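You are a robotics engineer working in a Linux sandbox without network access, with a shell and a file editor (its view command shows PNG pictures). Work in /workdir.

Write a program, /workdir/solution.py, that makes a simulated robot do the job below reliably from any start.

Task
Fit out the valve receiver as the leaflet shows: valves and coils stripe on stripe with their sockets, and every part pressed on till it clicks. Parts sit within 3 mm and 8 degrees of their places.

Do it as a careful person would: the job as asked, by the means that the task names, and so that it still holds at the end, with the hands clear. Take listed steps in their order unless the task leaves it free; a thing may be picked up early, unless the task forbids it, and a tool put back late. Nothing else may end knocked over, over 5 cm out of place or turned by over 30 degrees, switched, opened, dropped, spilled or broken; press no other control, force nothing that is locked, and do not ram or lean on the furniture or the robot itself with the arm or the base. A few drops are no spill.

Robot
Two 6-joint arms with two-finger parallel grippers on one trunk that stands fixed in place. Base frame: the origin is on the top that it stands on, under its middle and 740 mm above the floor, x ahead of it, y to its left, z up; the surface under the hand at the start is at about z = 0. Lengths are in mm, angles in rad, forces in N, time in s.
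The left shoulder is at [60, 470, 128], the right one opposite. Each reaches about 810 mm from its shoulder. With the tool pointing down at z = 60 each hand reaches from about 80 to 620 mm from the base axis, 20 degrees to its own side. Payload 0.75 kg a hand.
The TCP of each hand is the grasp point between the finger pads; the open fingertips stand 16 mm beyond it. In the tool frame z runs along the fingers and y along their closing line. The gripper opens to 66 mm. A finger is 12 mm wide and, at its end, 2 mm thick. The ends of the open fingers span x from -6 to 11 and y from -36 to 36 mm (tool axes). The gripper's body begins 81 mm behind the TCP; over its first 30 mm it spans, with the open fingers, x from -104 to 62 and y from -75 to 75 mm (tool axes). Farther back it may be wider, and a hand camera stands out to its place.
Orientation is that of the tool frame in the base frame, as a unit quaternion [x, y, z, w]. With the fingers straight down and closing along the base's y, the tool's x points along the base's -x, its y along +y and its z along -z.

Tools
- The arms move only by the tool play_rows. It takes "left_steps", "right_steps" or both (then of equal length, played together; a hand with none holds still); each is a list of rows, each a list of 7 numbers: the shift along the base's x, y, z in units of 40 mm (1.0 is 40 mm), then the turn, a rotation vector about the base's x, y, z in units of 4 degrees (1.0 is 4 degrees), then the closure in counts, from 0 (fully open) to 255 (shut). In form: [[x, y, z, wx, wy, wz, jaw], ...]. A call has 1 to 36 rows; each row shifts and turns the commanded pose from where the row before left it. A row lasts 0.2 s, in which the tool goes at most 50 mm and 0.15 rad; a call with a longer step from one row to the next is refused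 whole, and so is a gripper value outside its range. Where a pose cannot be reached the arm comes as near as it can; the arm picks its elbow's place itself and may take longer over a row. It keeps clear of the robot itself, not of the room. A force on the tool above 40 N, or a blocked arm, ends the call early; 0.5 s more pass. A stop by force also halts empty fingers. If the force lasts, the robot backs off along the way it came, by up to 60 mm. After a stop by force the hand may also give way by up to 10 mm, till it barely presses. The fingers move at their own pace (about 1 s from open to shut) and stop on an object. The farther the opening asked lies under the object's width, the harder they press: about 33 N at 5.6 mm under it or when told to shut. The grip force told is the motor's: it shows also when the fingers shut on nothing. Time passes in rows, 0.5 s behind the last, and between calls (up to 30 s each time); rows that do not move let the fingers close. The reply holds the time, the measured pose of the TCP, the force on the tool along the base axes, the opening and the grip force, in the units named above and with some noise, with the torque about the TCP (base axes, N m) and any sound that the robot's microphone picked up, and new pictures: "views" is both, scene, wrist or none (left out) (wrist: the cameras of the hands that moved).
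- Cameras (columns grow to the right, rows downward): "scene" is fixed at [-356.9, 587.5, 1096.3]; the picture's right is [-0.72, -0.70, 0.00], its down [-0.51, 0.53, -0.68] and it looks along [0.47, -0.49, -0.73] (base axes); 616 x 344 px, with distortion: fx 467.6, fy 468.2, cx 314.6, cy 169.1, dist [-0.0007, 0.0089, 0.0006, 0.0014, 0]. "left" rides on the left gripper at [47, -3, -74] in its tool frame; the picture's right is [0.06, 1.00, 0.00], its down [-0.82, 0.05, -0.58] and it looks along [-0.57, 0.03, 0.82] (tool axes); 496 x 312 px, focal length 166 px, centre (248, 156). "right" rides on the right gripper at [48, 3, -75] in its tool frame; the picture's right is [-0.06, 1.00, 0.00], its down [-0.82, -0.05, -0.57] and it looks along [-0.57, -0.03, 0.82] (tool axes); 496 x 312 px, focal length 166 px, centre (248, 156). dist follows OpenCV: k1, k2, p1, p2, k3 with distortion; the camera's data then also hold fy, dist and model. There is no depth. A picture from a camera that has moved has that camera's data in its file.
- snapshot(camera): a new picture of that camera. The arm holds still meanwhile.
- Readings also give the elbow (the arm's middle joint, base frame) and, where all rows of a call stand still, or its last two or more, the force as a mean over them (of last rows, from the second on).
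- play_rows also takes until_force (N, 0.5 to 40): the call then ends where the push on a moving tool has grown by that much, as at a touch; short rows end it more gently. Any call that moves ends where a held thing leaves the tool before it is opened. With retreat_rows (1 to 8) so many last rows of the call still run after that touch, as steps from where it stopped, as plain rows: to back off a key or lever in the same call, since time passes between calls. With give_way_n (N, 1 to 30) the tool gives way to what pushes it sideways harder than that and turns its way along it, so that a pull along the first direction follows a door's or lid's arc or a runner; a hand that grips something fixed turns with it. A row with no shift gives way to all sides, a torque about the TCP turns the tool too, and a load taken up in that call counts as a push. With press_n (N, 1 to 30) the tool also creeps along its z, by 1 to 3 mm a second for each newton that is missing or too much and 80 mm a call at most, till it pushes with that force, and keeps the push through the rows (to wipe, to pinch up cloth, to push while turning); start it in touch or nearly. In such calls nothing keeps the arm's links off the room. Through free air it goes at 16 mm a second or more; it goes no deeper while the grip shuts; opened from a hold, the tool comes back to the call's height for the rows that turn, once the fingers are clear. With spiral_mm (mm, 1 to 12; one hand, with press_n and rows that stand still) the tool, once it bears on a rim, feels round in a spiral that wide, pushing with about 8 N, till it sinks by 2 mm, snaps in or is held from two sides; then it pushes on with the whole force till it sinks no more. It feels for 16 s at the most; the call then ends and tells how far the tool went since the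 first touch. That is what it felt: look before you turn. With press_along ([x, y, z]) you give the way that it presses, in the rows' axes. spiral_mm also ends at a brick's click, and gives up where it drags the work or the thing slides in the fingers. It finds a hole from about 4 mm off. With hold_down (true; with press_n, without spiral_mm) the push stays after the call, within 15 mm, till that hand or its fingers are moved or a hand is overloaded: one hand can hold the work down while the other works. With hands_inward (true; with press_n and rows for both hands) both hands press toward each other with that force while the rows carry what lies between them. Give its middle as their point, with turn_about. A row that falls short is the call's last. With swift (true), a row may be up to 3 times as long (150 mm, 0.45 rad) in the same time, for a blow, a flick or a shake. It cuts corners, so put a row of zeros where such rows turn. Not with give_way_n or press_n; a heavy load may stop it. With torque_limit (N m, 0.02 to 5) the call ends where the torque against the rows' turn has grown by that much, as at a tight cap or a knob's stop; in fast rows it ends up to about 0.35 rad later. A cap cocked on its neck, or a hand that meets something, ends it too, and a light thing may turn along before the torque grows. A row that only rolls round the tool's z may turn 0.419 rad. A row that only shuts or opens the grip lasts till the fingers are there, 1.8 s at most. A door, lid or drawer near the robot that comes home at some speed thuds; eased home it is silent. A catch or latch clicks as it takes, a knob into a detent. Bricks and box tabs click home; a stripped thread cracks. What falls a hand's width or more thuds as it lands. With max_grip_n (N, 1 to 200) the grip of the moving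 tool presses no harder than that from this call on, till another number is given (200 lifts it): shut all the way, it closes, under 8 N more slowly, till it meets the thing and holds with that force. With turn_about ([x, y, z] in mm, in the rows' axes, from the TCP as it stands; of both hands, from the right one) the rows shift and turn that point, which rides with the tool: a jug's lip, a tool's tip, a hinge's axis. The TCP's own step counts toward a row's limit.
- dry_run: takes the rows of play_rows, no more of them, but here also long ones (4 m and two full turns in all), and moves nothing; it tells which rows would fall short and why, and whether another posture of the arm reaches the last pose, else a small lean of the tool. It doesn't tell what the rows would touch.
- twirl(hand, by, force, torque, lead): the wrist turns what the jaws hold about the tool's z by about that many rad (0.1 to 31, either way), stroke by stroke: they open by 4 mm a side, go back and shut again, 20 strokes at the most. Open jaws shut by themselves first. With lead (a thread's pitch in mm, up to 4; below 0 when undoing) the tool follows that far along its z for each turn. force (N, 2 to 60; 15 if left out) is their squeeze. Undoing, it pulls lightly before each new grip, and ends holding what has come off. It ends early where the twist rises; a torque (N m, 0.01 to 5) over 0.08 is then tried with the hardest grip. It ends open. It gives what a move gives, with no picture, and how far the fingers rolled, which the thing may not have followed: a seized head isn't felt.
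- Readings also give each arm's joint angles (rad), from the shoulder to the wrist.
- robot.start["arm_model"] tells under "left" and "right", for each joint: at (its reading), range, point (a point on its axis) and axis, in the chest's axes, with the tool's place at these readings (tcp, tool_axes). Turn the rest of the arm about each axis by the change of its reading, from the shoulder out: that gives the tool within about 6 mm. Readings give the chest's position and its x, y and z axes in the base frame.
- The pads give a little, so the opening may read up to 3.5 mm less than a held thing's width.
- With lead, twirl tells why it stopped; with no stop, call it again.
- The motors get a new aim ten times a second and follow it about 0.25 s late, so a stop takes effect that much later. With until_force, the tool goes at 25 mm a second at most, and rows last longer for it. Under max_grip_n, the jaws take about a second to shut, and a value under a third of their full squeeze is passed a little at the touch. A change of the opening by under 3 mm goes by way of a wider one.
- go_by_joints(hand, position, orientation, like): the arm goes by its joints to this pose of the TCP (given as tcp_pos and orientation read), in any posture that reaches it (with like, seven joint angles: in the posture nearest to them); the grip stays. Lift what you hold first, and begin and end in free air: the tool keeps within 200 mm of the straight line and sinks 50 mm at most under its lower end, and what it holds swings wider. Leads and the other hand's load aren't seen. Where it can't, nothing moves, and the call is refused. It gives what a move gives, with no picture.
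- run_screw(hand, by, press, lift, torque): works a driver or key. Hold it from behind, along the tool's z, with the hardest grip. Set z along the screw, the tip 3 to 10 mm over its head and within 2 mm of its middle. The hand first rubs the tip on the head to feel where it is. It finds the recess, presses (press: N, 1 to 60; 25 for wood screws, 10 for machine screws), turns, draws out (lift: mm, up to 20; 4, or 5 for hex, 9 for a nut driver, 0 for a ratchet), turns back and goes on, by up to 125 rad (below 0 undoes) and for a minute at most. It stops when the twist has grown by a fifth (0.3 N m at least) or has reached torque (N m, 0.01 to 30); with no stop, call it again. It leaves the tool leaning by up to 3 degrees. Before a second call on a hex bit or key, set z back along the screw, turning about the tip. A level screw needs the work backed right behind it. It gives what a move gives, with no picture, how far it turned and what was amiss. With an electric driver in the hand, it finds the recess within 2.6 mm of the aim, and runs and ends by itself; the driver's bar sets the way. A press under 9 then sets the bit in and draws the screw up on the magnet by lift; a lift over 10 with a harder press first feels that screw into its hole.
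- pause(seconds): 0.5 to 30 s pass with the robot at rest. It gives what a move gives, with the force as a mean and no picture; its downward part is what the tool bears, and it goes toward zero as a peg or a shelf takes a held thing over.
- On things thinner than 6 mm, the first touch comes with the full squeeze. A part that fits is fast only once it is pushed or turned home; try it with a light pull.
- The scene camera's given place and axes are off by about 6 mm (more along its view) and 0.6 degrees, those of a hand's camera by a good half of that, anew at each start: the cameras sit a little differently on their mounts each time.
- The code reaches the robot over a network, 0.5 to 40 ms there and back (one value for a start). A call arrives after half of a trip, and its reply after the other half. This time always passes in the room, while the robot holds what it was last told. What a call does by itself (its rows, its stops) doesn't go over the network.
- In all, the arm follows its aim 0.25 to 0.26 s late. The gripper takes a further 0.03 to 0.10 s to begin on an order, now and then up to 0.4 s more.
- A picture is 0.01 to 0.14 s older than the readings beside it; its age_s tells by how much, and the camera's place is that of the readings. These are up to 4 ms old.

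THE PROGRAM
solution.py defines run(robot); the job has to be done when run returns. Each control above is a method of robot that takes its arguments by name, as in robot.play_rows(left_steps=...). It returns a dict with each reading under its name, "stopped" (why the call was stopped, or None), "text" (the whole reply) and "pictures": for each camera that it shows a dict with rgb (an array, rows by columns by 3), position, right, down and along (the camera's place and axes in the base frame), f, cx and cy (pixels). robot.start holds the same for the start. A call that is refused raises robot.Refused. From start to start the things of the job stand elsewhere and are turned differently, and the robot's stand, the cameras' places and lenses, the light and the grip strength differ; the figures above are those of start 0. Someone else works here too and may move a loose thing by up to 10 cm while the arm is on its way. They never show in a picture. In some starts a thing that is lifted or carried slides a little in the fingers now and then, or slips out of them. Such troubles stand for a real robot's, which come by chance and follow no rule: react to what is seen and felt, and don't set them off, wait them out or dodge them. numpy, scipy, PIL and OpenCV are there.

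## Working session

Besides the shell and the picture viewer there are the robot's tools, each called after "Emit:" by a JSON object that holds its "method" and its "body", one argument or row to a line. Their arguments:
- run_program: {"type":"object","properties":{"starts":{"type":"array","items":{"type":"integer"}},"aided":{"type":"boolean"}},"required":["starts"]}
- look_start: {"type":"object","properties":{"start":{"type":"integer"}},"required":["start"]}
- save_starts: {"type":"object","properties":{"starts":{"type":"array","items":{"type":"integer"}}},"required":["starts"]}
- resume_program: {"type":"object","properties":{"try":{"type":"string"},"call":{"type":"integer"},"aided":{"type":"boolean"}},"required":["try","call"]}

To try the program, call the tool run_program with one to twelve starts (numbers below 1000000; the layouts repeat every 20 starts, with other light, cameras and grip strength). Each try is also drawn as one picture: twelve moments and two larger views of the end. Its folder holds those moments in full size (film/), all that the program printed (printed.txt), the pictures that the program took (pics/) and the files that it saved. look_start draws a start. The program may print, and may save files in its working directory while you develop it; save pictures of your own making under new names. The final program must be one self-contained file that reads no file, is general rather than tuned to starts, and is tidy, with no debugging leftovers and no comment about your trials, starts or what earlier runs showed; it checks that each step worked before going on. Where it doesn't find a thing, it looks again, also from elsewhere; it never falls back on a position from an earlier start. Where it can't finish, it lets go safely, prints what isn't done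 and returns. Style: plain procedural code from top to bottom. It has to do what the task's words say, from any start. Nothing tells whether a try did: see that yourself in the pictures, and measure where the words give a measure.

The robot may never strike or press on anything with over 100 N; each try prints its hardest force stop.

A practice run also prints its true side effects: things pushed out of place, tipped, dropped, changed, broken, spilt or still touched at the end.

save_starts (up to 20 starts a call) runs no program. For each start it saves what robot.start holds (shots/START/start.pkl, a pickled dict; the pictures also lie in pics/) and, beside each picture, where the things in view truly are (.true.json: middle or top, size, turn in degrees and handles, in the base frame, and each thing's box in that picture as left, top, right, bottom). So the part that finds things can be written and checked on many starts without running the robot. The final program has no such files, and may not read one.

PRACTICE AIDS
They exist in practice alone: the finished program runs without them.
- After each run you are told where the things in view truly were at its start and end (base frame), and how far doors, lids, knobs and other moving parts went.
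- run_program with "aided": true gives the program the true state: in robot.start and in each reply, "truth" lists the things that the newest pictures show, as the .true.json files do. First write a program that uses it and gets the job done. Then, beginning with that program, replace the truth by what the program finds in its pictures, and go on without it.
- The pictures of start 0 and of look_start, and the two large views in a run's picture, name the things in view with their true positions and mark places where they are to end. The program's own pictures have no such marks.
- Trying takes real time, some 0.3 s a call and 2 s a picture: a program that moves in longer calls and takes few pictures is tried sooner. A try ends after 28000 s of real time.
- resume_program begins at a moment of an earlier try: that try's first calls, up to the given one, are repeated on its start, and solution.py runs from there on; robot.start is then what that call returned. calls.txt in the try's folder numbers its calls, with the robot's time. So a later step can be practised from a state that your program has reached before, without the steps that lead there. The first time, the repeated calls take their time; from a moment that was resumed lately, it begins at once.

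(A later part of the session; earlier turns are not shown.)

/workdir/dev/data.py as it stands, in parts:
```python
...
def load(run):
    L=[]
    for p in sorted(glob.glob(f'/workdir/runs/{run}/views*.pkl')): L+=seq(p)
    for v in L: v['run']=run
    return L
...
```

```bash
cd /workdir; cat src/50_travel.py src/55_survey.py src/57_finding.py
```

```text
# ---------------------------------------------------------------- moving clear of things

CELL, MAP_CORNER, MAP_SIZE = 2.0, np.array([-160.0, -720.0]), (480, 720)
MARGINS = (3, 6, 10, 16, 24, 34)
TIP_NEED = np.where(finger_points(0)[:, 2] > 4, 0.8, 3.0)


def cells_of(points):
    return np.clip(((points[..., :2] - MAP_CORNER) / CELL + 0.5).astype(np.int32), 0, np.array(MAP_SIZE) - 1)


def with_solids(heights, solids):
    """The height map with these solids on it; all that lies under a solid counts as taken."""
    heights = heights.copy()
    for s in solids:
        points, patch = skin(s, 1000), np.zeros(MAP_SIZE, np.uint8)
        cv2.fillConvexPoly(patch, cv2.convexHull(np.ascontiguousarray(cells_of(points)[:, ::-1])), 1)
        np.maximum(heights, points[:, 2].max(), out=heights, where=patch > 0)
    return heights


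def part_solids(without=()):
    """The hulls of the parts that no hand holds."""
    parts = [part for part in world.parts if not part.hand and not any(part is other for other in without)]
    return [s for part in parts for s in placed(part.pose, part.kind.hull)]


def terrain(without=(), more=()):
    """The height map with the parts on it, as it is and widened by each of the margins."""
    layers = [with_solids(world.heights, part_solids(without) + list(more))]
    for growth in np.diff(np.round(np.r_[0, MARGINS] / CELL - 0.1)).astype(int):
        layers.append(cv2.dilate(layers[-1], cv2.getStructuringElement(cv2.MORPH_ELLIPSE, (2 * growth + 1,) * 2)))
    return np.dstack(layers)


def height_at(ground, points):
    cells = cells_of(points)
    return ground[cells[..., 0], cells[..., 1]]


def margins_kept(ground, points, need):
    """How many of the margins each set of points keeps, with need (mm) to spare above the ground; -1 if it touches."""
    return ((points[..., 2] - need)[..., None] >= height_at(ground, points)).all(-2).sum(-1) - 1


def forearm_points(hand, q):
    along = (rz(q[..., 0]) @ ry(q[..., 1] + q[..., 2]))[..., None, :, 2]
    return apply(tool_at(hand, q), [[0, 0, -HAND_LENGTH]]) - np.linspace(0, FOREARM, 7)[:, None] * along


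def hand_room(ground, poses, width):
    """0 where the hand does not fit, 1 where it only just does, up to 5 where it has plenty of room."""
    return np.clip(np.minimum(margins_kept(ground, apply(poses, finger_points(width)), TIP_NEED) + 1,
                              margins_kept(ground, apply(poses, BODY_POINTS), 7) - 1), 0, 5)


def other_hand(hand):
    return world.hands["left" if hand.side == "right" else "right"]


def free_to_travel(hand, ground, q):
    """Whether hand, forearm and load are well clear of the ground and of the other arm at each of these readings."""
    points = [BODY_POINTS, finger_points(FULL_OPENING)]
    points += [apply(hand.grip, hand.held.kind.points)] if hand.held else []
    points, forearm = apply(tool_at(hand, q), np.vstack(points)), forearm_points(hand, q)
    free = (margins_kept(ground, points, 22) >= 5) & (margins_kept(ground, forearm, 50) == 6)
    other = other_hand(hand)
    joints = read_joints(other)
    balls = np.vstack([forearm_points(other, joints), apply(tool_at(other, joints), [[0, 0, -40], [-30, 0, -115]])])
    own = np.concatenate([points[..., ::4, :], forearm], -2)
    return free & (np.linalg.norm(own[..., None, :] - balls, axis=-1).min((-1, -2)) > 115)


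def ladder(hand, q):
    """Readings that lead up from q: straight up as far as the arm reaches, and then by its shoulder."""
    rungs = [q]
    for _ in range(12):
        above = joints_for(hand, raised(tool_at(hand, rungs[-1]), 22))
        straight = leeway(above) > 0 and np.abs(above - rungs[-1]).max() < 0.3
        rungs.append(above if straight else rungs[-1] - [0, 0.05, 0, 0, 0, 0])
    return np.array(rungs)


def route(hand, ground, goal):
    """A path of joint readings to goal that goes up, across and down, no higher than needed; or None."""
    up, down = ladder(hand, read_joints(hand)), ladder(hand, goal)
    starts, ends = (np.nonzero(free_to_travel(hand, ground, rungs))[0] for rungs in (up, down))
    pairs = [(i, j) for i in starts[::2] for j in ends[::2]]
    for i, j in sorted(pairs, key=lambda pair: (sum(pair), max(pair))):
        across = joint_path(hand, up[i], down[j])
        if free_to_travel(hand, ground, np.linspace(up[i], down[j], 2 * len(across) + 1)).all():
            return list(up[1:i + 1]) + across + list(down[:j][::-1])
    return None


def short_cut(hand, ground, m):
    """A straight path to a pose near by, if the hand has about as much room on the way as at its ends; or None."""
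    path = line_path(hand, tool(hand), m, 15.0) if np.linalg.norm(m[:3, 3] - tool(hand)[:3, 3]) < 140 else None
    if path is None or hand.held:
        return None
    room = hand_room(ground, tool_at(hand, np.array([read_joints(hand)] + path)), FULL_OPENING * (1 - hand.jaw / 255))
    return path if room.min() >= np.clip(min(room[0], room[-1]), 3, 4) else None


def travel(hand, ground, m):
    """Takes the tool to m. Tells whether it got there."""
    goal = joints_for(hand, m)
    path = short_cut(hand, ground, m) or route(hand, ground, goal) if leeway(goal) > -1e-6 else None
    return path is not None and drive(hand, path)


def rise(hand, ground):
    """Lifts the hand until it is well clear of everything."""
    rungs = ladder(hand, read_joints(hand))
    free = free_to_travel(hand, ground, rungs)
    return drive(hand, list(rungs[1:max(free.argmax(), 2) + 1 if free.any() else 7]))


def slide(hand, m, step=25.0):
    """Takes the tool to m along a straight line. Tells whether it got there."""
    path = line_path(hand, tool(hand), m, step)
    return path is not None and drive(hand, path)


def park(hand, ground):
    side = np.sign(SHOULDERS[hand.side][1])
    rest = pose(leaning(-10 * side, 0), SHOULDERS[hand.side] + [230, -40 * side, 130])
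    return np.linalg.norm(tool(hand)[:3, 3] - rest[:3, 3]) < 40 or travel(hand, ground, rest)


# ---------------------------------------------------------------- choosing where to look from

def view_worth(ground, cameras, mask, points, facing=UP):
    """How well each camera sees each point on a surface with this facing, from 0 to 1, and from which direction."""
    local = apply(inverse(cameras), points)
    depth = np.maximum(local[..., 2], 1)
    column, row = np.moveaxis(local[..., :2] / depth[..., None] * FOCAL + CENTRE, -1, 0)
    free = 1 - mask[row.clip(0, HEIGHT - 1).astype(int), column.clip(0, WIDTH - 1).astype(int)]
    back = cameras[:, None, :3, 3] - points
    for height in (20, 45, 80):
        on_the_way = points + back * (height / np.maximum(back[..., 2:], 1))
        free = free * (on_the_way[..., 2] > height_at(ground[..., 0], on_the_way))
    sharp = np.minimum(230 / np.sqrt(depth * np.linalg.norm(back, axis=2)), 1.15) ** 2
    return np.float32(free * sharp * np.clip(((unit(back) * facing).sum(-1) - 0.35) / 0.35, 0, 1)), np.float32(unit(back))


def choose_views(hands, ground, points, count, taken=(), facing=UP):
    """Hands and tool poses that together show the points best, beyond what the views already taken show."""
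    options = []
    middle, spread = points.mean(0), np.ptp(points, axis=0) / 2 + 140
    for hand in hands:
        random = np.random.default_rng(len(taken))
        places = np.c_[middle[:2] + spread[:2] * random.uniform(-1, 1, (3000, 2)), random.uniform(150, 250, 3000)]
        poses = pose(leaning(random.uniform(-180, 180, 3000), random.uniform(-28, 22, 3000)), places)
        q = joints_for(hand, poses)
        usable = np.nonzero((leeway(q) > 0.08) & (np.abs(q[:, 3]) < 1) & (np.abs(q[:, 5]) < 2.4))[0][:900]
        usable = usable[free_to_travel(hand, ground, q[usable])][:450]
        mask = finger_mask(mount(hand), FULL_OPENING, 10)
        mask[:12] = mask[:, :12] = mask[:, -12:] = 1
        options += [(hand, m, worth, directions) for m, worth, directions
                    in zip(poses[usable], *view_worth(ground, poses[usable] @ mount(hand), mask, points, facing))]
    if not options:
        return []
    worth, directions = np.array([o[2] for o in options]), np.array([o[3] for o in options])
    fresh, covered, chosen = np.ones_like(worth), np.zeros(len(points)), []
    known = [[result[0] for result in view_worth(ground, view.camera[None], view.mask, points, facing)]
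             for view in taken]
    while len(chosen) < count:
        if known:
            seen, seen_from = known.pop()
        else:
            chosen.append(((1 - np.exp(-worth * fresh)) @ np.exp(-covered)).argmax())
            seen, seen_from = worth[chosen[-1]] * fresh[chosen[-1]], directions[chosen[-1]]
        covered += seen
        fresh *= 1 - np.minimum(seen, 0.9) * np.exp(((directions * seen_from).sum(2) - 1) / 0.07)
    return [options[i][:2] for i in chosen]


def look_over(ground, points, count, taken, facing=UP):
    """Takes this many more pictures of the points."""
    stations, views = choose_views(world.hands.values(), ground, points, count, taken, facing), []
    for hand in world.hands.values():
        left = [m for owner, m in stations if owner is hand]
        if left:
            park(other_hand(hand), ground)
        while left:
            joints = joints_for(hand, np.array(left))
            m = left.pop(np.abs((joints - read_joints(hand)) * [3, 3, 2, 1, 1, 1]).max(1).argmin())
            hand.jaw = 0.0
            if travel(hand, ground, m):
                views.append(look(hand))
        park(hand, ground)
    return views


def table_points(ground, low, high, step):
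    """Points where the middle of a part may be, between these corners."""
    places = np.stack(np.meshgrid(*[np.arange(a, b, step) for a, b in zip(low, high)]), -1).reshape(-1, 2)
    heights = height_at(ground[..., 0], places)
    return np.c_[places, heights + 15][heights < SOCKET_TOP + 1]


# ---------------------------------------------------------------- finding the parts

LEVELS = np.array([4.0, 10, 16, 22, 29, 39, 52, 66, 80, 93, 108])
WORK_AREA, UNKNOWN_HEIGHT = np.array([300, 410]), 120.0


def fused(views, images, points):
    """For each point the weighted mean of what the views' images hold where they show it, and the sum of weights."""
    total, weights = 0, 0
    for view, image in zip(views, images):
        pixels, worth = sight(view, points)
        total, weights = total + sample(image, pixels) * worth[..., None], weights + worth
    return total / (weights[..., None] + 0.4), weights


def floor_between(low, high):
    """A grid of points on the table, the board and the deck, with the board's edge smoothed to a ramp."""
    places = np.dstack(np.meshgrid(*[np.arange(a, b, PITCH) for a, b in zip(low, high)], indexing="ij"))
    heights = height_at(with_solids(np.zeros(MAP_SIZE, np.float32), world.receiver[:2]), places)
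    ramped = cv2.GaussianBlur(np.minimum(heights, BOARD_TOP), (0, 0), 2.5)
    return np.dstack([places, np.where(heights > BOARD_TOP, heights, ramped)])


def clutter_depth(views, floor):
    """How deep each point of the floor lies within a wide stretch that is unseen or covered by something unknown."""
    strange, weights = fused(views, [view.strange[..., None] for view in views], floor + 8 * UP)
    covered = (strange[..., 0] * (weights + 0.4) >= 2.2 * weights) | (weights < 0.05)
    disc = cv2.getStructuringElement(cv2.MORPH_ELLIPSE, (17, 17))
    return cv2.distanceTransform(cv2.morphologyEx(np.uint8(covered), cv2.MORPH_OPEN, disc), cv2.DIST_L2, 3) * PITCH


def colour_volume(views, floor):
    """For each shade of the palette, each level and each point of the floor, how much the views speak for it."""
    def images():
        for view in views:
            yield np.dstack([cv2.dilate(likeness(view.balanced, view.strange, shade), np.ones((1 + 2 * (vivid > 0.2),) * 2))
                             for shade, vivid in enumerate(VIVID)])

    volume = fused(views, images(), floor + LEVELS[:, None, None, None] * UP)[0]
    return np.pad(np.moveaxis(volume, -1, 0), [(0, 0), (0, 0), (20, 20), (20, 20)])


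def attitudes(kind):
    """The ways in which a part may rest: its turn, and the height of its middle."""
    spins = rz(np.radians(HEADINGS))
    upright = [(spin, kind.length / 2) for spin in spins[:12 if kind.turn_step == 90 else 1]]
    return upright + [(spin @ rx(np.pi / 2), kind.lying) for spin in spins]


def merit_maps(kind, volume):
    """For each attitude and each point of the floor, how much the colours speak for a part of this kind."""
    maps = np.zeros((len(attitudes(kind)), *np.subtract(volume.shape[2:], 40)), np.float32)
    for merit, (rotation, height) in zip(maps, attitudes(kind)):
        merit -= 0.4 * (kind.length < 50 and height > 12)
        for point, weight, shade in zip(*probes(kind, rotation)):
            i, j = np.rint(point[:2] / PITCH).astype(int) + 20
            layer = volume[shade, np.abs(LEVELS - height - point[2]).argmin(), i:i + len(merit), j:j + merit.shape[1]]
            merit += weight * (layer if weight > 0 else np.maximum(layer, 0))
    return maps


def best_views(views, point, count):
    worth = [sight(view, point + [[0, 0, 22], [15, 0, 22], [-15, 0, 22], [0, 15, 22], [0, -15, 22]])[1].mean()
             for view in views]
    return [views[i] for i in np.argsort(worth)[::-1][:count] if worth[i] > 0.3 * max(worth)]


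def next_guess(kind, merits, floor, views):
    """Takes the best pose out of the merit maps, and fits a part from there on."""
    ways = attitudes(kind)
    way, i, j = np.unravel_index(merits.argmax(), merits.shape)
    rotation, height = ways[way]
    part = new_part(kind, pose(rotation, floor[i, j] + UP * height) @ shift(0, 0, -kind.length / 2))
    near = np.linalg.norm(floor - floor[i, j], axis=2) < 0.25 * kind.length + 6
    for merit, (other, _) in zip(merits, ways):
        merit[near] -= 9 if other[:, 2] @ rotation[:, 2] > 0.4 else 0.12
    part.views = best_views(views, middle_of(part), 5)
    if part.views:
        part.pose, part.promise = judge(part, part.pose, part.views, (6, 4, 3, 2, 1.5))
    return part


def overlapping(part, others):
    axis = apply(part.pose, np.linspace(0.25, 0.85, 4)[:, None] * part.kind.length * UP)
    return distance([s for other in others for s in placed(other.pose, other.kind.hull)], axis).min() < 3


def pick_out(wanted, views, floor):
    """The likeliest part for each of the wanted kinds, the large ones first; they keep off the parts already known."""
    volume, crowded, found = colour_volume(views, floor), clutter_depth(views, floor) > 8, []
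    for narrowest, widest in ((31, 99), (25, 31), (0, 25)):
        missing = [name for name in wanted if narrowest < KINDS[name].widest + 9 * (KINDS[name].length > 50) <= widest]
        known, guesses = [part for part in world.parts + found if not part.hand], []
        taken = with_solids(cv2.dilate(world.heights, np.ones((7, 7))),
                            [s for part in known for s in placed(raised(part.pose, 30), part.kind.hull)])
        for name in dict.fromkeys(missing):
            merits = merit_maps(KINDS[name], volume)
            merits[:, crowded | (height_at(taken, floor) > floor[..., 2] + 22)] = -9
            guesses += [next_guess(KINDS[name], merits, floor, views) for _ in range(10 + 6 * missing.count(name))]
        for part in sorted(guesses, key=lambda guess: -guess.promise):
            if part.kind.name in missing and part.views and not overlapping(part, known):
                missing.remove(part.kind.name)
                known.append(part)
                found.append(part)
                tell_ends(part, part.views, views)
    return found


def wary_terrain():
    """The terrain for travel while parts may stand anywhere."""
    ground = terrain()
    ground[..., 1:] = np.maximum(ground[..., 1:], UNKNOWN_HEIGHT)
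    return ground


def survey(low, high, count, taken=()):
    """This many more views of the table between these corners."""
    ground = wary_terrain()
    points = table_points(ground, low, high, np.sqrt(np.prod(high - low) / 450))
    points[::5, 2] += 60
    return look_over(ground, points, count, list(taken))


def look_closer(parts, taken):
    """More views of these parts, and into the ends of those that are cans."""
    ends = np.array([apply(part.pose, UP * height) for part in parts for height in (0, part.kind.length)])
    facing = [sign * part.pose[:3, 2] if part.kind.pins == 0 and lies(part.pose) else UP
              for part in parts for sign in (-1, 1)]
    return look_over(wary_terrain(), ends + 3 * np.array(facing), min(len(parts) + 1, 6), taken, np.array(facing))


def take_in(views, low, high):
    """Adds the missing parts that the views show between these corners, looking again where they leave a doubt."""
    floor = floor_between(low, high)
    for enough in (0.62, 0.56, 0.5, 0.42):
        found = pick_out(world.missing, views, floor)
        note("picked", [(p.kind.name, middle_of(p), p.promise, p.ends) for p in found])
        for part in found:
            if part.promise > enough and part.ends > enough - 0.47:
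                world.parts.append(part)
                world.missing.remove(part.kind.name)
                for view in part.views if part.kind.stripe else ():
                    look_for_stripe(part, part.pose, view, surroundings(part))
        doubtful = [part for part in found if part.promise > 0.35 and not any(part is known for known in world.parts)]
        if not world.missing or enough < 0.45:
            return
        views = views + (look_closer(doubtful, views) if doubtful else [])
        if sum(part.promise > 0.5 for part in doubtful) < len(world.missing):
            views = views + survey(low, high, 2, views)


def work_area():
    return world.board[:2, 3] - WORK_AREA, world.board[:2, 3] + WORK_AREA


def search_everywhere():
    take_in(survey(*work_area(), 16), *work_area())


def find_lost():
    """Looks for each part that was not where it should be: first near there, then everywhere."""
    for part in [part for part in world.parts if part.lost]:
        world.parts = [other for other in world.parts if other is not part]
        others, place, known = world.missing, middle_of(part), len(world.parts)
        note("LOST", part.kind.name, place)
        world.missing = [part.kind.name]
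        take_in(survey(place[:2] - 140, place[:2] + 140, 5), place[:2] - 150, place[:2] + 150)
        if world.missing:
            search_everywhere()
        for found in world.parts[known:]:
            if np.linalg.norm(middle_of(found) - place) < 10:
                found.trusted, found.failures = True, part.failures
        world.missing += others
```

```bash
cd /workdir; cat src/58_room.py src/60_planning.py; cat dev/dbg.py dev/rep.py dev/nv.py dev/nd.py dev/tr.py dev/see.py
```

```text
# ---------------------------------------------------------------- getting to know the place

ROBOT_BODY = [cone(0, 0, 0, 900, 45, 45, (40, 42, 55))] + [
    cone(x, y, 0, top, radius, radius, (35, 35, 36)) for x, y, _ in SHOULDERS.values()
    for top, radius in ((25, 105), (130, 70))]
OUT_OF_BOUNDS = [box(745, 900, -900, 900, 0, 400), box(-200, 900, -900, -660, 0, 400), box(-200, 900, 660, 900, 0, 400)]
BEHIND_BOARD = np.array([190, 0, 0])


def scene_pixels(picture, points):
    x, y, z = ((points - picture["position"]) @ picture[axis] for axis in ("right", "down", "along"))
    return np.stack([x / z * picture["f"] + picture["cx"], y / z * picture["fy"] + picture["cy"]], -1)


def scene_agreement(picture, image, solids, m, shifts):
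    """For each shift of the solids from m, how well their colours correlate with the scene camera's picture."""
    solids, origin = placed(m, solids), picture["position"]
    corners = unit(np.vstack([skin(s, 1000) for s in solids]) - origin)
    axes = np.array([picture["right"], picture["down"], picture["along"]])
    slopes = (corners @ axes[:2].T) / (corners @ axes[2:].T)
    grid = np.meshgrid(*np.linspace(slopes.min(0) - 0.02, slopes.max(0) + 0.02, 48).T, [1])
    rays = unit(np.dstack(grid).reshape(-1, 3) @ axes)
    depth, index, colours, _ = cast(solids, origin, rays)
    widened = cv2.dilate(np.where(index < 0, 0, depth).reshape(48, 48), np.ones((5, 5))).ravel()
    points = (origin + rays * np.where(index < 0, widened, depth)[:, None])[widened > 0]
    expected = log_colour(np.where(index[:, None] < 0, TABLE[0].top, colours))[widened > 0]
    seen = sample(image, scene_pixels(picture, points + shifts[:, None]))
    expected, seen = (3 * logs - 2.5 * logs.mean(-1, keepdims=True) for logs in (expected, seen))
    expected, seen = (unit((logs - logs.mean(-2, keepdims=True)).reshape(logs.shape[:-2] + (-1,)))
                      for logs in (expected, seen))
    return seen @ expected


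def find_in_scene(picture, solids, middle, spread):
    """The pose on the table, about middle, at which the solids agree best with the scene picture, and how well."""
    matrix = np.array([[picture["f"], 0, picture["cx"]], [0, picture["fy"], picture["cy"]], [0, 0, 1]])
    image = log_colour(cv2.undistort(picture["rgb"], matrix, np.array(picture["dist"], float)))
    best = (-1, shift(*middle, 0))
    for reach, step, turns in ((spread, 20, range(-64, 65, 8)), (24, 6, range(-8, 9, 2)), (8, 2, np.arange(-2, 2.1, 0.5))):
        offsets = np.arange(-reach, reach + 1, step)
        shifts, start, best = np.dstack(np.meshgrid(offsets, offsets, [0])).reshape(-1, 3), best[1], (-1, None)
        for m in start @ pose(rz(np.radians(turns))):
            scores = scene_agreement(picture, cv2.GaussianBlur(image, (0, 0), 0.5 + step / 10), solids, m, shifts)
            best = max(best, (scores.max(), shift(*shifts[scores.argmax()]) @ m), key=lambda pair: pair[0])
    return best


def leaflet_steps(m, play=(0, 0)):
    """The leaflet at m as a flight of steps for the height map, with this much play forwards and sideways."""
    return placed(m, [box(-play[0], 193, -210 - play[1], 210 + play[1], 0, 4)] + [
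        box(8 + 0.51 * z - play[0], 193, -210 - play[1], 210 + play[1], 0, z + 8) for z in range(0, 262, 8)])


def find_leaflet(views):
    """The pose behind the receiver at which the views show paper just within the leaflet's outline and not round it."""
    sides = [apply(LEAFLET[1].pose, [(0, y * sign, z) for z in range(-140, -20, 10) for sign in (-1, 1)])
             for y in (203, 217)]
    inside, outside = (np.vstack([rim, [(x, y, 3) for y in range(-200, 201, 20)]]) for rim, x in zip(sides, (6, -7)))
    places = BEHIND_BOARD + np.dstack(np.meshgrid(np.arange(-30, 31, 3), np.arange(-80, 81, 4), [0])).reshape(-1, 3)
    poses = (world.board @ pose(rz(np.radians([-2, 0, 2]))[:, None], places)).reshape(-1, 4, 4)
    paper = [np.exp(-unlikeness(view.balanced, np.array(PAPER), 0.75, 1.45, 1, 0.04))[..., None] for view in views]
    scores = fused(views, paper, apply(poses, inside))[0] - fused(views, paper, apply(poses, outside))[0]
    return poses[scores.mean((1, 2)).argmax()]


def map_room(leaflet_solids, clutter=np.zeros(MAP_SIZE, np.float32)):
    world.heights = with_solids(clutter, world.receiver + ROBOT_BODY + OUT_OF_BOUNDS + leaflet_solids)


def clutter_heights(views):
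    """How high the things may be that lie round the board, or that may lie where the views do not reach."""
    floor = floor_between(MAP_CORNER, MAP_CORNER + CELL * np.array(MAP_SIZE))
    heights = np.clip(1.8 * (clutter_depth(views, floor) - PITCH), 0, UNKNOWN_HEIGHT) * (floor[..., 2] < BOARD_TOP / 2)
    return cv2.resize(np.float32(heights), MAP_SIZE[::-1])


def meet_receiver(hand):
    """Looks at the receiver until two views agree on it, which calibrates the arm. Tells whether they did."""
    agreed, unlearnt, ground = 0, (hand.errors, hand.covariance), wary_terrain()
    park(other_hand(hand), ground)
    landmarks = apply(world.board, [(x, y, SOCKET_TOP) for x in range(-90, 91, 30) for y in range(-150, 151, 30)])
    for _, m in choose_views([hand], ground + 50, landmarks + 50 * UP, 5):
        if travel(hand, ground, m):
            quality = look(hand).quality
            note("meet", hand.side, quality, m)
            agreed = agreed + 1 if quality > 0.28 else 0
            if not agreed:
                hand.errors, hand.covariance = unlearnt
            if agreed == 2:
                return True
    return False


def get_to_know_the_place():
    """Finds the receiver, calibrates the arms on it, and finds what lies round it. Tells whether that worked."""
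    picture = robot.start["pictures"]["scene"]
    for attempt in range(3):
        world.board = find_in_scene(picture, receiver_solids(), (380, 0), 240)[1]
        world.receiver = placed(world.board, receiver_solids())
        map_room(leaflet_steps(world.board @ shift(*BEHIND_BOARD), (30, 80)))
        for side in SHOULDERS:
            world.hands[side] = new_hand(side)
        if all(meet_receiver(hand) for hand in world.hands.values()):
            break
        for hand in world.hands.values():
            park(hand, wary_terrain())
        picture = robot.snapshot(camera="scene")["pictures"]["scene"]
    else:
        return False
    views = survey(*work_area(), 18)
    for view in views:
        view.camera = tool_at(view.hand, view.joints) @ mount(view.hand)
        set_against(view)
    leaflet = find_leaflet(views)
    world.fixtures = placed(leaflet, LEAFLET) + ROBOT_BODY
    for view in views:
        set_against(view)
    map_room(leaflet_steps(leaflet, (3, 8)), clutter_heights(views))
    take_in(views, *work_area())
    return True


# ---------------------------------------------------------------- planning grasps and regrasps

HEADINGS = np.arange(0, 360, 15)
SPINS = pose(rz(np.radians(HEADINGS)))
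SLANTS = (-100, -80, -62, -45, -25, 0, 12, 22, 32, 42, 52, 62, 72, 82, 94, 108, 122, 138)
SKEWS = (0, -14, 14, -27, 27)
NEVER = 1000.0
ROOM_COST = np.array([NEVER, 20, 7, 3, 1, 0])
WIDE, NARROW = 18.0, 7.0
PAD = np.array([4.0, 0, 16])


def grasp_set(kind):
    """The tool's poses in the part's frame, by heading and by slant and height, and what each of the latter costs."""
    poses, choices = [], []
    skin_points = np.vstack([skin(s, 3) for s in kind.hull])
    for height, width in kind.holds:
        for slant in SLANTS:
            sine, cosine = np.abs([np.sin(np.radians(slant)), np.cos(np.radians(slant))])
            beyond = np.clip((kind.bite - 6 * cosine) / sine, -1, 3 + 6 * sine ** 2) if sine > 0.5 else 3
            m = pose(leaning(90, slant), UP * height) @ shift(*UP * beyond - PAD)
            x, y, z = apply(inverse(m), skin_points).T
            low, high, gap = (np.interp(-z, -FINGER[:, 0], FINGER[:, i]) for i in (1, 2, 3))
            pinched = (z < 16) & (x > low) & (x < high) & (np.abs(y) > width / 2 + gap + 1.1)
            if not pinched.any() and distance(HAND_BODY, np.c_[x, y, z]).min() > 9:
                poses.append(pose(rz(-np.pi / 2)) @ m)
                choices.append((slant, height, width))
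    slant, height, width = np.array(choices).T
    cost = 2.5 * (slant < 0) + 1.0 * (np.abs(slant) > 100) + np.zeros((len(HEADINGS), 1))
    cost[HEADINGS % kind.turn_step != 0] = NEVER
    return Record(poses=SPINS[:, None] @ np.array(poses), slant=slant, height=height, width=width, cost=cost)


def access_cost(hands, ground, kind, poses, width, lift=38):
    """What it costs each of the hands to come down on these tool poses from lift above, round a part this wide."""
    costs = np.full((len(hands),) + poses.shape[:-2], NEVER)
    level = (np.abs(poses[..., 2, 1]) < (0.55 if kind.turn_step < 90 else 0.3)) & (poses[..., 2, 2] < -0.1)
    some, width = poses[level], np.broadcast_to(width, level.shape)[level]
    found = np.zeros((len(hands), len(some))) + 16 * some[:, 2, 1] ** 2
    for cost, hand in zip(found, hands):
        q, above = joints_for(hand, some), joints_for(hand, raised(some, lift))
        spare = np.minimum(leeway(q), leeway(above))
        smooth = np.abs(above - q).max(-1) < 0.3 + lift / 150
        clear = margins_kept(ground, forearm_points(hand, q), 50) == len(MARGINS)
        cost += np.where((spare > 0.02) & smooth & clear, 14 * np.maximum(0.25 - spare, 0), NEVER)
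        cost += 0.6 * np.abs(q[:, 3]) + 0.2 * np.abs(q[:, 5]) + 1.5 * np.maximum(1.2 - q[:, 2], 0)
    usable = (found < NEVER).any(0)
    some, width = some[usable], width[usable]
    room = ROOM_COST[hand_room(ground, some, width + WIDE)]
    tight = room > 3
    room[tight] = np.minimum(room[tight], 3 + ROOM_COST[hand_room(ground, raised(some[tight], 0.45 * kind.bite),
                                                                  width[tight] + NARROW)])
    found[:, usable] += room
    costs[:, level] = np.minimum(found, NEVER)
    return costs


def passing_width(kind, m, width):
    """The width that the fingers must clear on their way down to a grip this wide on a part at m."""
    return np.where(lies(m), width, kind.widest)


def seat_poses(part, seat):
    """The poses of the part's frame in which it sits rightly in this seat."""
    return seat @ pose(rz(-part.stripe)) @ SPINS[::part.kind.symmetry // 15]


def fitting_cost(hands, ground, kind, poses, seat):
    """What it costs to fit a part that is held with the tool at these poses: low, slanted, in sight of the stripe."""
    slant = np.degrees(np.arctan2(-poses[..., 2, 0], -poses[..., 2, 2]))
    height = apply(poses, PAD)[..., 2] - seat[2, 3]
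    cost = 0.08 * np.abs(slant - kind.best_slant) + 0.12 * np.abs(height - kind.best_height) + NEVER * (slant < -8)
    if kind.stripe:
        aside = np.degrees(np.arccos(np.clip(poses[..., :3, 1] @ -seat[:3, 0], -1, 1)))
        cost = cost + (aside / 32) ** 2 + NEVER * (aside > 56)
    return np.minimum(cost + access_cost(hands, ground, kind, poses, kind.widest - 6, kind.entry + 32), NEVER)


def free_spots(ground, radius, count):
    """Flat places of this radius beside the chassis, well spread and as roomy as can be."""
    heights = np.ascontiguousarray(ground[..., 0])
    disc = cv2.getStructuringElement(cv2.MORPH_ELLIPSE, (2 * int(radius / CELL) + 1,) * 2)
    flat = (cv2.dilate(heights, disc) - cv2.erode(heights, disc) < 1) & (heights < BOARD_TOP + 1)
    room = cv2.distanceTransform(np.uint8(heights < BOARD_TOP + 4), cv2.DIST_L2, 3) * CELL
    places = np.dstack(np.meshgrid(np.arange(-240, 150, 10), np.arange(-320, 321, 10))).reshape(-1, 2)
    places, handy = places + world.board[:2, 3], -0.05 * np.abs(places[:, 0] + 110)
    merit = np.where(height_at(flat, places), np.minimum(height_at(room, places), 75), 0) + handy
    spots = []
    while len(spots) < count and merit.max() > radius:
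        best = places[merit.argmax()]
        spots.append(np.r_[best, height_at(heights, best)])
        merit[np.linalg.norm(places - best, axis=1) < 75] = 0
    return spots


def resting_poses(ground, kind):
    """Poses in which a part of this kind can be put down, and for each a cost by its spin about its own axis."""
    poses, costs = [], []
    if kind.stripe:
        rings = apply(world.board, [(x, y, RING_TOP - kind.pins) for x, y in RINGS])
        poses += [shift(*ring) for ring in rings if height_at(ground, ring)[MARGINS.index(24) + 1] < RING_TOP + 1]
    elif kind.pins < 1:
        poses += [shift(*spot) for spot in free_spots(ground, 24, 12)]
    costs += [np.full(len(HEADINGS), 8.0)] * len(poses)
    for spot in free_spots(ground, kind.length / 2 + 14, 4) if kind.length > kind.widest else ():
        for heading in np.radians(HEADINGS[::3]):
            poses.append(pose(rz(heading) @ rx(np.pi / 2), spot + UP * kind.lying) @ shift(0, 0, -kind.length / 2))
            costs.append(np.where(HEADINGS % (180 if kind.turn_step == 90 else 15), NEVER, 13.0))
    return np.array(poses).reshape(-1, 4, 4), np.array(costs).reshape(-1, len(HEADINGS))


def make_plan(part, seat, ground):
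    """What it costs to get the part into the seat from each grasp: at once, and by putting it down on the way."""
    kind, hands, spins = part.kind, list(world.hands.values()), np.arange(len(HEADINGS))
    grasps = grasp_set(kind)
    fitting = fitting_cost(hands, ground, kind, seat_poses(part, seat)[0] @ grasps.poses, seat)
    fitting = np.min([np.roll(fitting, -k, 1) for k in spins[::kind.symmetry // 15]], 0)
    rests, rest_costs = resting_poses(ground, kind)
    access = [access_cost(hands, ground, kind, m @ grasps.poses, passing_width(kind, m, grasps.width)) for m in rests]
    access = np.float32(access).reshape((-1,) + fitting.shape)[:, :, (spins[:, None] + spins) % len(spins)]
    by_resting = NEVER
    for _ in range(3):
        held = np.float32(np.minimum(fitting, by_resting) + grasps.cost)
        resting = np.minimum((access + held[:, None]).min((1, 3, 4)), 80)
        if kind.stripe:
            resting = 0.5 * resting + 0.25 * (np.roll(resting, 1, 1) + np.roll(resting, -1, 1))
        resting = resting + rest_costs
        by_resting = (access + np.float32(resting)[:, None, :, None, None]).min((0, 2), initial=NEVER)
    return Record(grasps=grasps, fitting=fitting, by_resting=by_resting, rests=rests, resting=resting, seat=seat,
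                  ground=ground, stripe=part.stripe)


def choose_grasp(part, plan, ground, may_fit):
    """The best way to begin: its cost, its hand, the tool's pose in the part's frame, and the part's width there.
    The fingers may come askew to a lying part, which turns as they shut."""
    hands, grasps, kind = list(world.hands.values()), plan.grasps, part.kind
    onward = grasps.cost + np.minimum(plan.by_resting, plan.fitting + NEVER * (not may_fit))
    for side, grasp in part.failures:
        onward[list(world.hands).index(side)] += 6 * np.exp(-np.abs(grasps.poses - grasp)[..., :3, :3].sum((-1, -2)))
    best, middles = None, pose(position=np.outer(grasps.height, UP))
    for skew in SKEWS if lies(part.pose) else SKEWS[:1]:
        poses = middles @ pose(turn(part.pose[2, :3] * np.radians(skew))) @ inverse(middles) @ grasps.poses
        width = passing_width(kind, part.pose, grasps.width) / np.cos(np.radians(skew)) + 0.15 * abs(skew)
        costs = access_cost(hands, ground, kind, part.pose @ poses, width) + onward + 0.25 * abs(skew)
        hand, heading, choice = np.unravel_index(costs.argmin(), costs.shape)
        if best is None or costs.min() < best.cost:
            best = Record(cost=costs.min(), hand=hands[hand], approach=poses[heading, choice], passing=width[choice],
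                          grasp=grasps.poses[heading, choice], width=grasps.width[choice])
    return best


def choose_target(hand, plan, may_fit):
    """The best way on with the part in the hand: its cost, the pose to bring it to, and whether that is its seat."""
    part, grasp, ground = hand.held, inverse(hand.grip), plan.ground
    seats, rests = seat_poses(part, plan.seat), (plan.rests[:, None] @ SPINS).reshape(-1, 4, 4)
    fitting = fitting_cost([hand], ground, part.kind, seats @ grasp, plan.seat)[0] + NEVER * (not may_fit)
    resting = access_cost([hand], ground, part.kind, rests @ grasp, part.kind.widest)[0] + plan.resting.ravel()
    targets = np.concatenate([seats, rests])
    costs = np.r_[fitting, resting] + np.linalg.norm(targets[:, :3, 3] - tool(hand)[:3, 3], axis=1) / 400
    return Record(cost=costs.min(), pose=targets[costs.argmin()], fits=costs.argmin() < len(seats))


import pickle,time,os,sys,traceback
np.set_printoptions(precision=1,suppress=True,linewidth=200)
cv2.setNumThreads(1)
OUT=open('notes.txt','w');CALLS=open('replies.pkl','wb');LIMIT=1400
def desc(M): return '(%d,%d,%d h%d l%d r%d)'%(*M[:3,3],np.degrees(np.arctan2(-M[0,1],M[1,1])),np.degrees(np.arctan2(-M[2,0],-M[2,2])),np.degrees(np.arcsin(M[2,1])))
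def fmt(w):
    if isinstance(w,np.ndarray): return desc(w) if w.shape==(4,4) else '['+' '.join(('%.2f' if abs(np.linalg.norm(w)-1)<1e-6 else '%.1f')%x for x in w)+']'
    if isinstance(w,(float,np.floating)): return '%.2f'%w
    if isinstance(w,(list,tuple)): return '['+' '.join(fmt(x) for x in w if not (isinstance(x,str) and x==''))+']'
    return str(w)
def note(*w): print('%d %.0f'%(robot.n,world.reading['time']),*map(fmt,w),file=OUT,flush=True)
class Log:
    def __init__(s,r): s.r=r;s.start=r.start;s.Refused=r.Refused;s.n=0
    def __getattr__(s,n):
        def f(**k):
            if s.n>LIMIT: raise RuntimeError('call limit')
            r=getattr(s.r,n)(**k);s.n+=1
            pickle.dump((s.n,n,sys._getframe(1).f_back.f_back.f_code.co_name,{a:np.float32(b) for a,b in k.items() if a!='camera'},{a:b for a,b in r.items() if a not in('pictures','text','truth')}),CALLS);CALLS.flush()
            if r.get('stopped') or r.get('heard'): note('!!',n,r.get('stopped'),r.get('heard'))
            return r
        return f
def TRUE(): return shift(374,-64,0)@inverse(world.board)
_look=look;NV=[0]
def look(hand):
    v=_look(hand);v.truth=world.reading.get('truth') or [];v.n=robot.n;k=hand.held
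    d=dict(n=robot.n,rgb=cv2.imencode('.png',v.image.astype(np.uint8))[1],board=world.board,camera=v.camera,q=v.quality,side=hand.side,mount=v.mount,width=opening(hand),joints=v.joints,errors=hand.errors,truth=v.truth,tool=tool(hand),by=sys._getframe(1).f_code.co_name+'/'+sys._getframe(2).f_code.co_name,
           held=k and (k.kind.name,hand.grip,k.stripe),parts=[(p.kind.name,p.pose,p.stripe,p.seated,bool(p.hand)) for p in world.parts])
    with open('views%d.pkl'%(NV[0]//100),'ab') as f: pickle.dump(d,f)
    NV[0]+=1
    if k:
        c=apply(TRUE()@tool(hand)@hand.grip,UP*k.kind.length/2);T=[t for t in v.truth if t['name']==k.kind.name]
        if T: t=min(T,key=lambda t:np.linalg.norm(c-t['centre']));note('   true held',np.array(t['centre'])-c,t['yaw'],t['tilt'])
    return v
_run=run
def run(r):
    t0=time.time()
    try: _run(Log(r))
    except Exception: traceback.print_exc(file=OUT);print(traceback.format_exc()[-400:])
    note('END');print('real %.0f cpu %.0f calls %d views %d seated %d'%(time.time()-t0,time.process_time(),robot.n,NV[0],sum(p.seated for p in world.parts)))
# restore the program's state from a logged view
from see import *
cv2.setNumThreads(1)
def restore(v,against=False):
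    v=pic(v);w=S.world;w.board=v['board'];w.receiver=S.placed(w.board,S.receiver_solids());w.parts=[];w.fixtures=[]
    hand=S.Record(side=v['side'],held=None,grip=np.eye(4))
    for name,m,stripe,seated,held in v['parts']:
        p=S.new_part(S.KINDS[name],m);p.stripe=stripe;p.seated=seated;p.ends=1;w.parts.append(p)
        if held: p.hand=hand;hand.held=p;hand.grip=v['held'][1]
    view=mkview(v);view.quality=v['q']
    if against: S.set_against(view)
    return hand,view
def TRUE(v): return S.shift(374,-64,0)@S.inverse(v['board'])
def error(v,kind,m):
    """true minus estimated: centre, tilt, yaw"""
    m=TRUE(v)@m;c=S.apply(m,S.UP*kind.length/2);T=[t for t in v['truth'] if t['name']==kind.name]
    if not T: return None
    t=min(T,key=lambda t:np.linalg.norm(c-t['centre']))
    return np.array(t['centre'])-c,t['tilt'],np.degrees(np.arccos(m[2,2].clip(-1,1))),t['yaw'],np.degrees(np.arctan2(m[1,0],m[0,0]))
def runs(pattern): return [p.split('/')[-1] for p in sorted(glob.glob(f'/workdir/runs/{pattern}*'))]
# condensed notes: one line per move. usage: nv.py 017_start41 [from to]
import sys,re,glob
def lines(run): return [l.rstrip('\n').split(' ',2) for l in open(glob.glob(f'/workdir/runs/{run}*/notes.txt')[0]) if l[0].isdigit()]
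if __name__=='__main__':
  L=lines(sys.argv[1]);a,b=(map(int,sys.argv[2:4]) if len(sys.argv)>2 else(0,1e9));out=''
  for n,t,s in L:
    if not a<=int(n)<=b: continue
    w=s.split();k=w[0]
    if k=='choice': m=re.match(r'choice (.*) ([\d.]+) (left|right)',s);out+=f'\n{n} {m[1][:7]} {float(m[2]):.0f}{m[3][0]}:'
    elif k=='STEP': out+=' #'+w[1]
    elif k in('early','make'): out+=' #'+k
    elif k=='LOST': out+=f'\n{n} {s}'
    elif k=='picked': out+=f' P{n}('+' '.join(re.findall(r'\] (-?[\d.]+) [\d.]+\]',s))+')'
    elif k=='promise': out+=' '+w[1].lstrip('0') if float(w[1])<.55 else ' .'
    elif k=='pick': out+=' o'+w[2][:-3]
    elif k=='swoop': out+='s'
    elif k=='lower': out+='l'
    elif k=='rub': out+='r'
    elif k=='push': out+='p'
    elif k=='shut': out+=f' shut{float(w[1])-float(w[3]):+.0f}'
    elif k=='share': out+=' g'+w[1].lstrip('0') if float(w[1])<.45 else ' g'
    elif k=='target': out+=f' |{n} '+('FIT' if w[2]=='True' else 'ring' if w[5]=='9.3]' else 'flat' if s.endswith('1.00]') and float(w[1])<999 else 'lay')+f'{float(w[1]):.0f}'
    elif k=='line': out+=' ' if w[-1]=='True' else ' NOTFREE'
    elif k=='down': out+=' down'
    elif k=='pulled': out+=' PULL'
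    elif k=='left': out+=' left'+s[5:s.index(']')+1]
    elif k=='!!': out+='!' if s.endswith('None snap') else ' !!'+s[13:60]
  print(out)
# detailed notes merged with replies. usage: nd.py run from to [r]
import sys,glob,numpy as np
from nv import lines
from vw import seq
run=sys.argv[1];a,b=map(int,sys.argv[2:4]);R={r[0]:r for r in seq(glob.glob(f'/workdir/runs/{run}*/replies.pkl')[0])} if len(sys.argv)>4 else {}
L=lines(run)
for n in range(a,b+1):
    if n in R and R[n][1]=='play_rows':
        _,_,by,k,r=R[n];h='left' if 'left_steps' in k else 'right';rows=k[h+'_steps']
        print(' ',n,by,len(rows),np.round(rows[:,:3].sum(0)*40,1),'->',np.array(r[h+'_tcp_pos']),'F',np.array(r[h+'_ft_force']),'w',r[h+'_gripper_width'],'g',r[h+'_grasp_force'])
    for m,t,s in L:
        if int(m)==n and not(R and s[:5] in('lower','promi')): print(n,s[:170])
# truth track of a thing: tr.py run name from to
import sys
from data import *
run=glob.glob(f'/workdir/runs/{sys.argv[1]}*')[0].split('/')[-1];a,b=map(int,sys.argv[3:5]);last=None
for v in load(run):
    if a<=v['n']<=b:
        T=[(t['centre'],t.get('yaw'),t.get('tilt')) for t in v['truth'] if t['name'].startswith(sys.argv[2])]
        if T and T!=last: print(v['n'],v['by'],T);last=T
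# crops with model edges: see.py run name n1,n2,.. [half] [plain]
import sys
from data import *
import sol as S
def true_pose(v,t):
    k=S.KINDS[t['name']];a=S.rz(np.radians(t['yaw']))@S.rx(np.radians(t['tilt']));return v['board']@S.shift(-374,64,0)@S.pose(a,np.array(t['centre'])-a[:,2]*k.length/2)
def runname(r): return glob.glob(f'/workdir/runs/{r}*')[0].split('/')[-1]
if __name__=='__main__':
  name=sys.argv[2];ims=[];lab=[];half=int(sys.argv[4]) if len(sys.argv)>4 else 50
  V={v['n']:v for v in load(runname(sys.argv[1]))}
  for n in map(int,sys.argv[3].split(',')):
    v=pic(V[n]);w=mkview(v)
    if v['held'] and v['held'][0].startswith(name): k=S.KINDS[v['held'][0]];m=v['camera']@S.inverse(v['mount'])@v['held'][1]
    else: nm,m=min([(p[0],p[1]) for p in v['parts'] if p[0].startswith(name)],key=lambda p:np.linalg.norm(p[1][:3,3]-v['tool'][:3,3]));k=S.KINDS[nm]
    ims.append(draw(w,[] if len(sys.argv)>5 else [(S.placed(m,k.solids),[],(0,255,0))],S.apply(m,S.UP*k.length*.42),half,150/half));lab.append(f"{n} {v['by'][:18]} q{v['q']:.2f}")
  montage(ims,min(len(ims),5),'/workdir/v/a.png',1,lab)
```

```bash
cd /workdir; cat dev/data.py; cat dev/vw.py | head -40; cat dev/ed.py; ls runs/017_start40; python3 - <<'E'
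import sys;sys.path.insert(0,'dev')
from data import *
V=list(load('017_start40'));print(len(V));
v=V[60]
for t in v['truth']: print(t)
E
```

```text
import sys,glob,pickle,numpy as np,cv2
sys.path.insert(0,'/workdir/dev')
from vw import *
np.set_printoptions(precision=1,suppress=True,linewidth=200)
def load(run):
    L=[]
    for p in sorted(glob.glob(f'/workdir/runs/{run}/views*.pkl')): L+=seq(p)
    for v in L: v['run']=run
    return L
def pic(v):
    if v['rgb'].ndim!=3: v=dict(v,rgb=cv2.imdecode(v['rgb'],1))
    return v
import sys,pickle,numpy as np,cv2
sys.path.insert(0,'/workdir/dev')
def seq(p):
    f=open(p,'rb');L=[]
    while True:
        try: L.append(pickle.load(f))
        except (EOFError,pickle.UnpicklingError): return L
def views(run): return seq(f'/workdir/runs/{run}/views.pkl')
def montage(ims,cols,path,s=1,labels=None):
    out=[]
    for j,im in enumerate(ims):
        im=cv2.resize(np.ascontiguousarray(im[:,:,::-1]),None,fx=s,fy=s,interpolation=cv2.INTER_CUBIC)
        if labels: cv2.putText(im,str(labels[j]),(3,14),0,0.45,(0,255,255),1)
        out.append(im)
    H=max(o.shape[0] for o in out);W=max(o.shape[1] for o in out)
    out=[cv2.copyMakeBorder(o,0,H-o.shape[0],0,W-o.shape[1],0) for o in out]
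    while len(out)%cols: out.append(np.zeros_like(out[0]))
    cv2.imwrite(path,np.vstack([np.hstack(out[i:i+cols]) for i in range(0,len(out),cols)]))
def virtual(v,c,half=60,n=300,up=(0,0,1)):
    """undistorted crop looking at c, half mm wide"""
    cam=v['camera'];o=cam[:3,3];z=np.array(c,float)-o;d=np.linalg.norm(z);z/=d
    u=np.array(up,float)
    if abs(u@z)>.97: u=-cam[:3,1]
    x=np.cross(z,u);x/=np.linalg.norm(x);y=np.cross(z,x)
    g=(np.arange(n)-n/2+.5)*2*half/n
    P=np.array(c)+g[None,:,None]*x+g[:,None,None]*y
    p=(P-o)@cam[:3,:3];uv=(p[...,:2]/np.maximum(p[...,2:],1e-3)*166+[247.5,155.5]).astype(np.float32)
    return cv2.remap(v['rgb'],uv,None,cv2.INTER_CUBIC),P
def mkview(v):
    from sol import Record,log_colour,finger_mask
    return Record(rgb=v['rgb'],image=v['rgb'].astype(np.float32),camera=v['camera'],mount=v['mount'],mask=finger_mask(v['mount'],v['width']),width=v['width'])
def draw(view,sets,centre,half=50,S=4,gamma=.75):
    """crop about the projected centre with model edges"""
    from sol import model_edges,project
    c=np.rint(project(view.camera,np.array(centre,float)));x0,y0=c-half
    A=np.array([[S,0,-x0*S],[0,S,-y0*S]],float);im=cv2.warpAffine(view.rgb,A,(int(2*half*S),int(2*half*S)),flags=cv2.INTER_CUBIC)
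    im=(255*(im/255.)**gamma).astype(np.uint8)
    for own,others,col in sets:
        e=model_edges(own,others,view.camera,view.mask,2.5)
        for p in project(view.camera,e.points): cv2.circle(im,tuple(int(round(t)) for t in A[:,:2]@p+A[:,2]),1,col,-1)
def sub(path,old,new):
    path='/workdir/'+path;s=open(path).read();assert s.count(old)==1,(path,old,s.count(old));open(path,'w').write(s.replace(old,new))
def between(path,a,b,new):
    path='/workdir/'+path;s=open(path).read();i=s.index(a);j=s.index(b,i+1) if b else len(s);open(path,'w').write(s[:i]+new+s[j:])
calls.txt
film
film.png
notes.txt
pics
printed.txt
replies.pkl
solution.py
views0.pkl
views1.pkl
views2.pkl
227
{'name': 'small valve', 'centre': [432.0, 52.0, 102.0], 'size': [30.0, 30.0, 82.0], 'yaw': -88.0, 'tilt': 0, 'foot_top_z': [61.0, 143.0]}
{'name': 'small valve', 'centre': [477.0, -313.0, 96.0], 'size': [30.0, 30.0, 82.0], 'yaw': -165.0, 'tilt': 0, 'foot_top_z': [55.0, 137.0]}
{'name': 'tall valve', 'centre': [420.0, -370.0, 24.0], 'size': [42.0, 45.0, 112.0], 'yaw': 71.0, 'tilt': 102, 'foot_top_z': [-10.0, 58.0]}
{'name': 'black metal valve', 'centre': [176.0, -260.0, 42.0], 'size': [32.0, 32.0, 84.0], 'yaw': 109.0, 'tilt': 0, 'foot_top_z': [0.0, 84.0]}
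{'name': 'red coil', 'centre': [419.0, -251.0, 25.0], 'size': [33.0, 33.0, 80.0], 'yaw': -31.0, 'tilt': 89, 'foot_top_z': [7.0, 42.0]}
{'name': 'green coil', 'centre': [514.0, -135.0, 24.0], 'size': [33.0, 33.0, 80.0], 'yaw': 57.0, 'tilt': 91, 'foot_top_z': [7.0, 41.0]}
{'name': 'blue crystal', 'centre': [250.0, -278.0, 14.0], 'size': [21.0, 10.0, 39.0], 'yaw': -48.0, 'tilt': 90, 'foot_top_z': [9.0, 19.0]}
{'name': 'yellow crystal', 'centre': [559.0, -398.0, 5.0], 'size': [21.0, 10.0, 39.0], 'yaw': -17.0, 'tilt': 90, 'foot_top_z': [0.0, 10.0]}
{'name': 'screening can', 'centre': [292.0, 202.0, 56.0], 'size': [42.0, 42.0, 93.0], 'yaw': 109.0, 'tilt': 0, 'foot_top_z': [9.0, 102.0]}
{'name': 'fluted knob', 'centre': [235.0, 78.0, 20.0], 'size': [30.0, 30.0, 21.0], 'yaw': 1.0, 'tilt': 0, 'foot_top_z': [9.0, 30.0]}
{'name': 'screening can', 'centre': [162.0, 135.0, 20.0], 'size': [42.0, 42.0, 93.0], 'yaw': 98.0, 'tilt': 90, 'foot_top_z': [-8.0, 49.0]}
{'name': 'fluted knob', 'centre': [161.0, -98.0, 11.0], 'size': [30.0, 30.0, 21.0], 'yaw': -142.0, 'tilt': 0, 'foot_top_z': [0.0, 21.0]}
{'name': 'orange t-shirt', 'centre': [278.0, 398.0, 51.0], 'corners': [[162.0, 332.0, 21.0], [307.0, 282.0, 27.0], [396.0, 409.0, 41.0], [264.0, 525.0, 5.0]], 'top_z': 150.0, 'own_corners': [[279.0, 484.0, 1.0], [250.0, 446.0, 2.0], [187.0, 320.0, 1.0], [207.0, 464.0, 1.0]], 'lies_open': 0.11, 'neck': [241.0, 344.0, 77.0]}
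{'name': 'receiver chassis', 'centre': [374.0, -64.0, 65.0], 'size': [290.0, 176.0, 112.0], 'yaw': -90.0, 'tilt': 0, 'foot_top_z': [9.0, 121.0]}
{'name': 'green t-shirt', 'centre': [329.0, -518.0, 42.0], 'corners': [[180.0, -532.0, 7.0], [356.0, -640.0, 21.0], [431.0, -506.0, 40.0], [281.0, -399.0, 5.0]], 'top_z': 152.0, 'own_corners': [[293.0, -397.0, 2.0], [195.0, -551.0, 11.0], [266.0, -576.0, 11.0], [343.0, -464.0, 1.0]], 'lies_open': 0.12, 'neck': [277.0, -623.0, 8.0]}
{'name': 'blue work board', 'centre': [374.0, -64.0, 13.0], 'size': [580.0, 320.0, 25.0], 'yaw': -90.0, 'tilt': 0, 'foot_top_z': [0.0, 25.0]}
```

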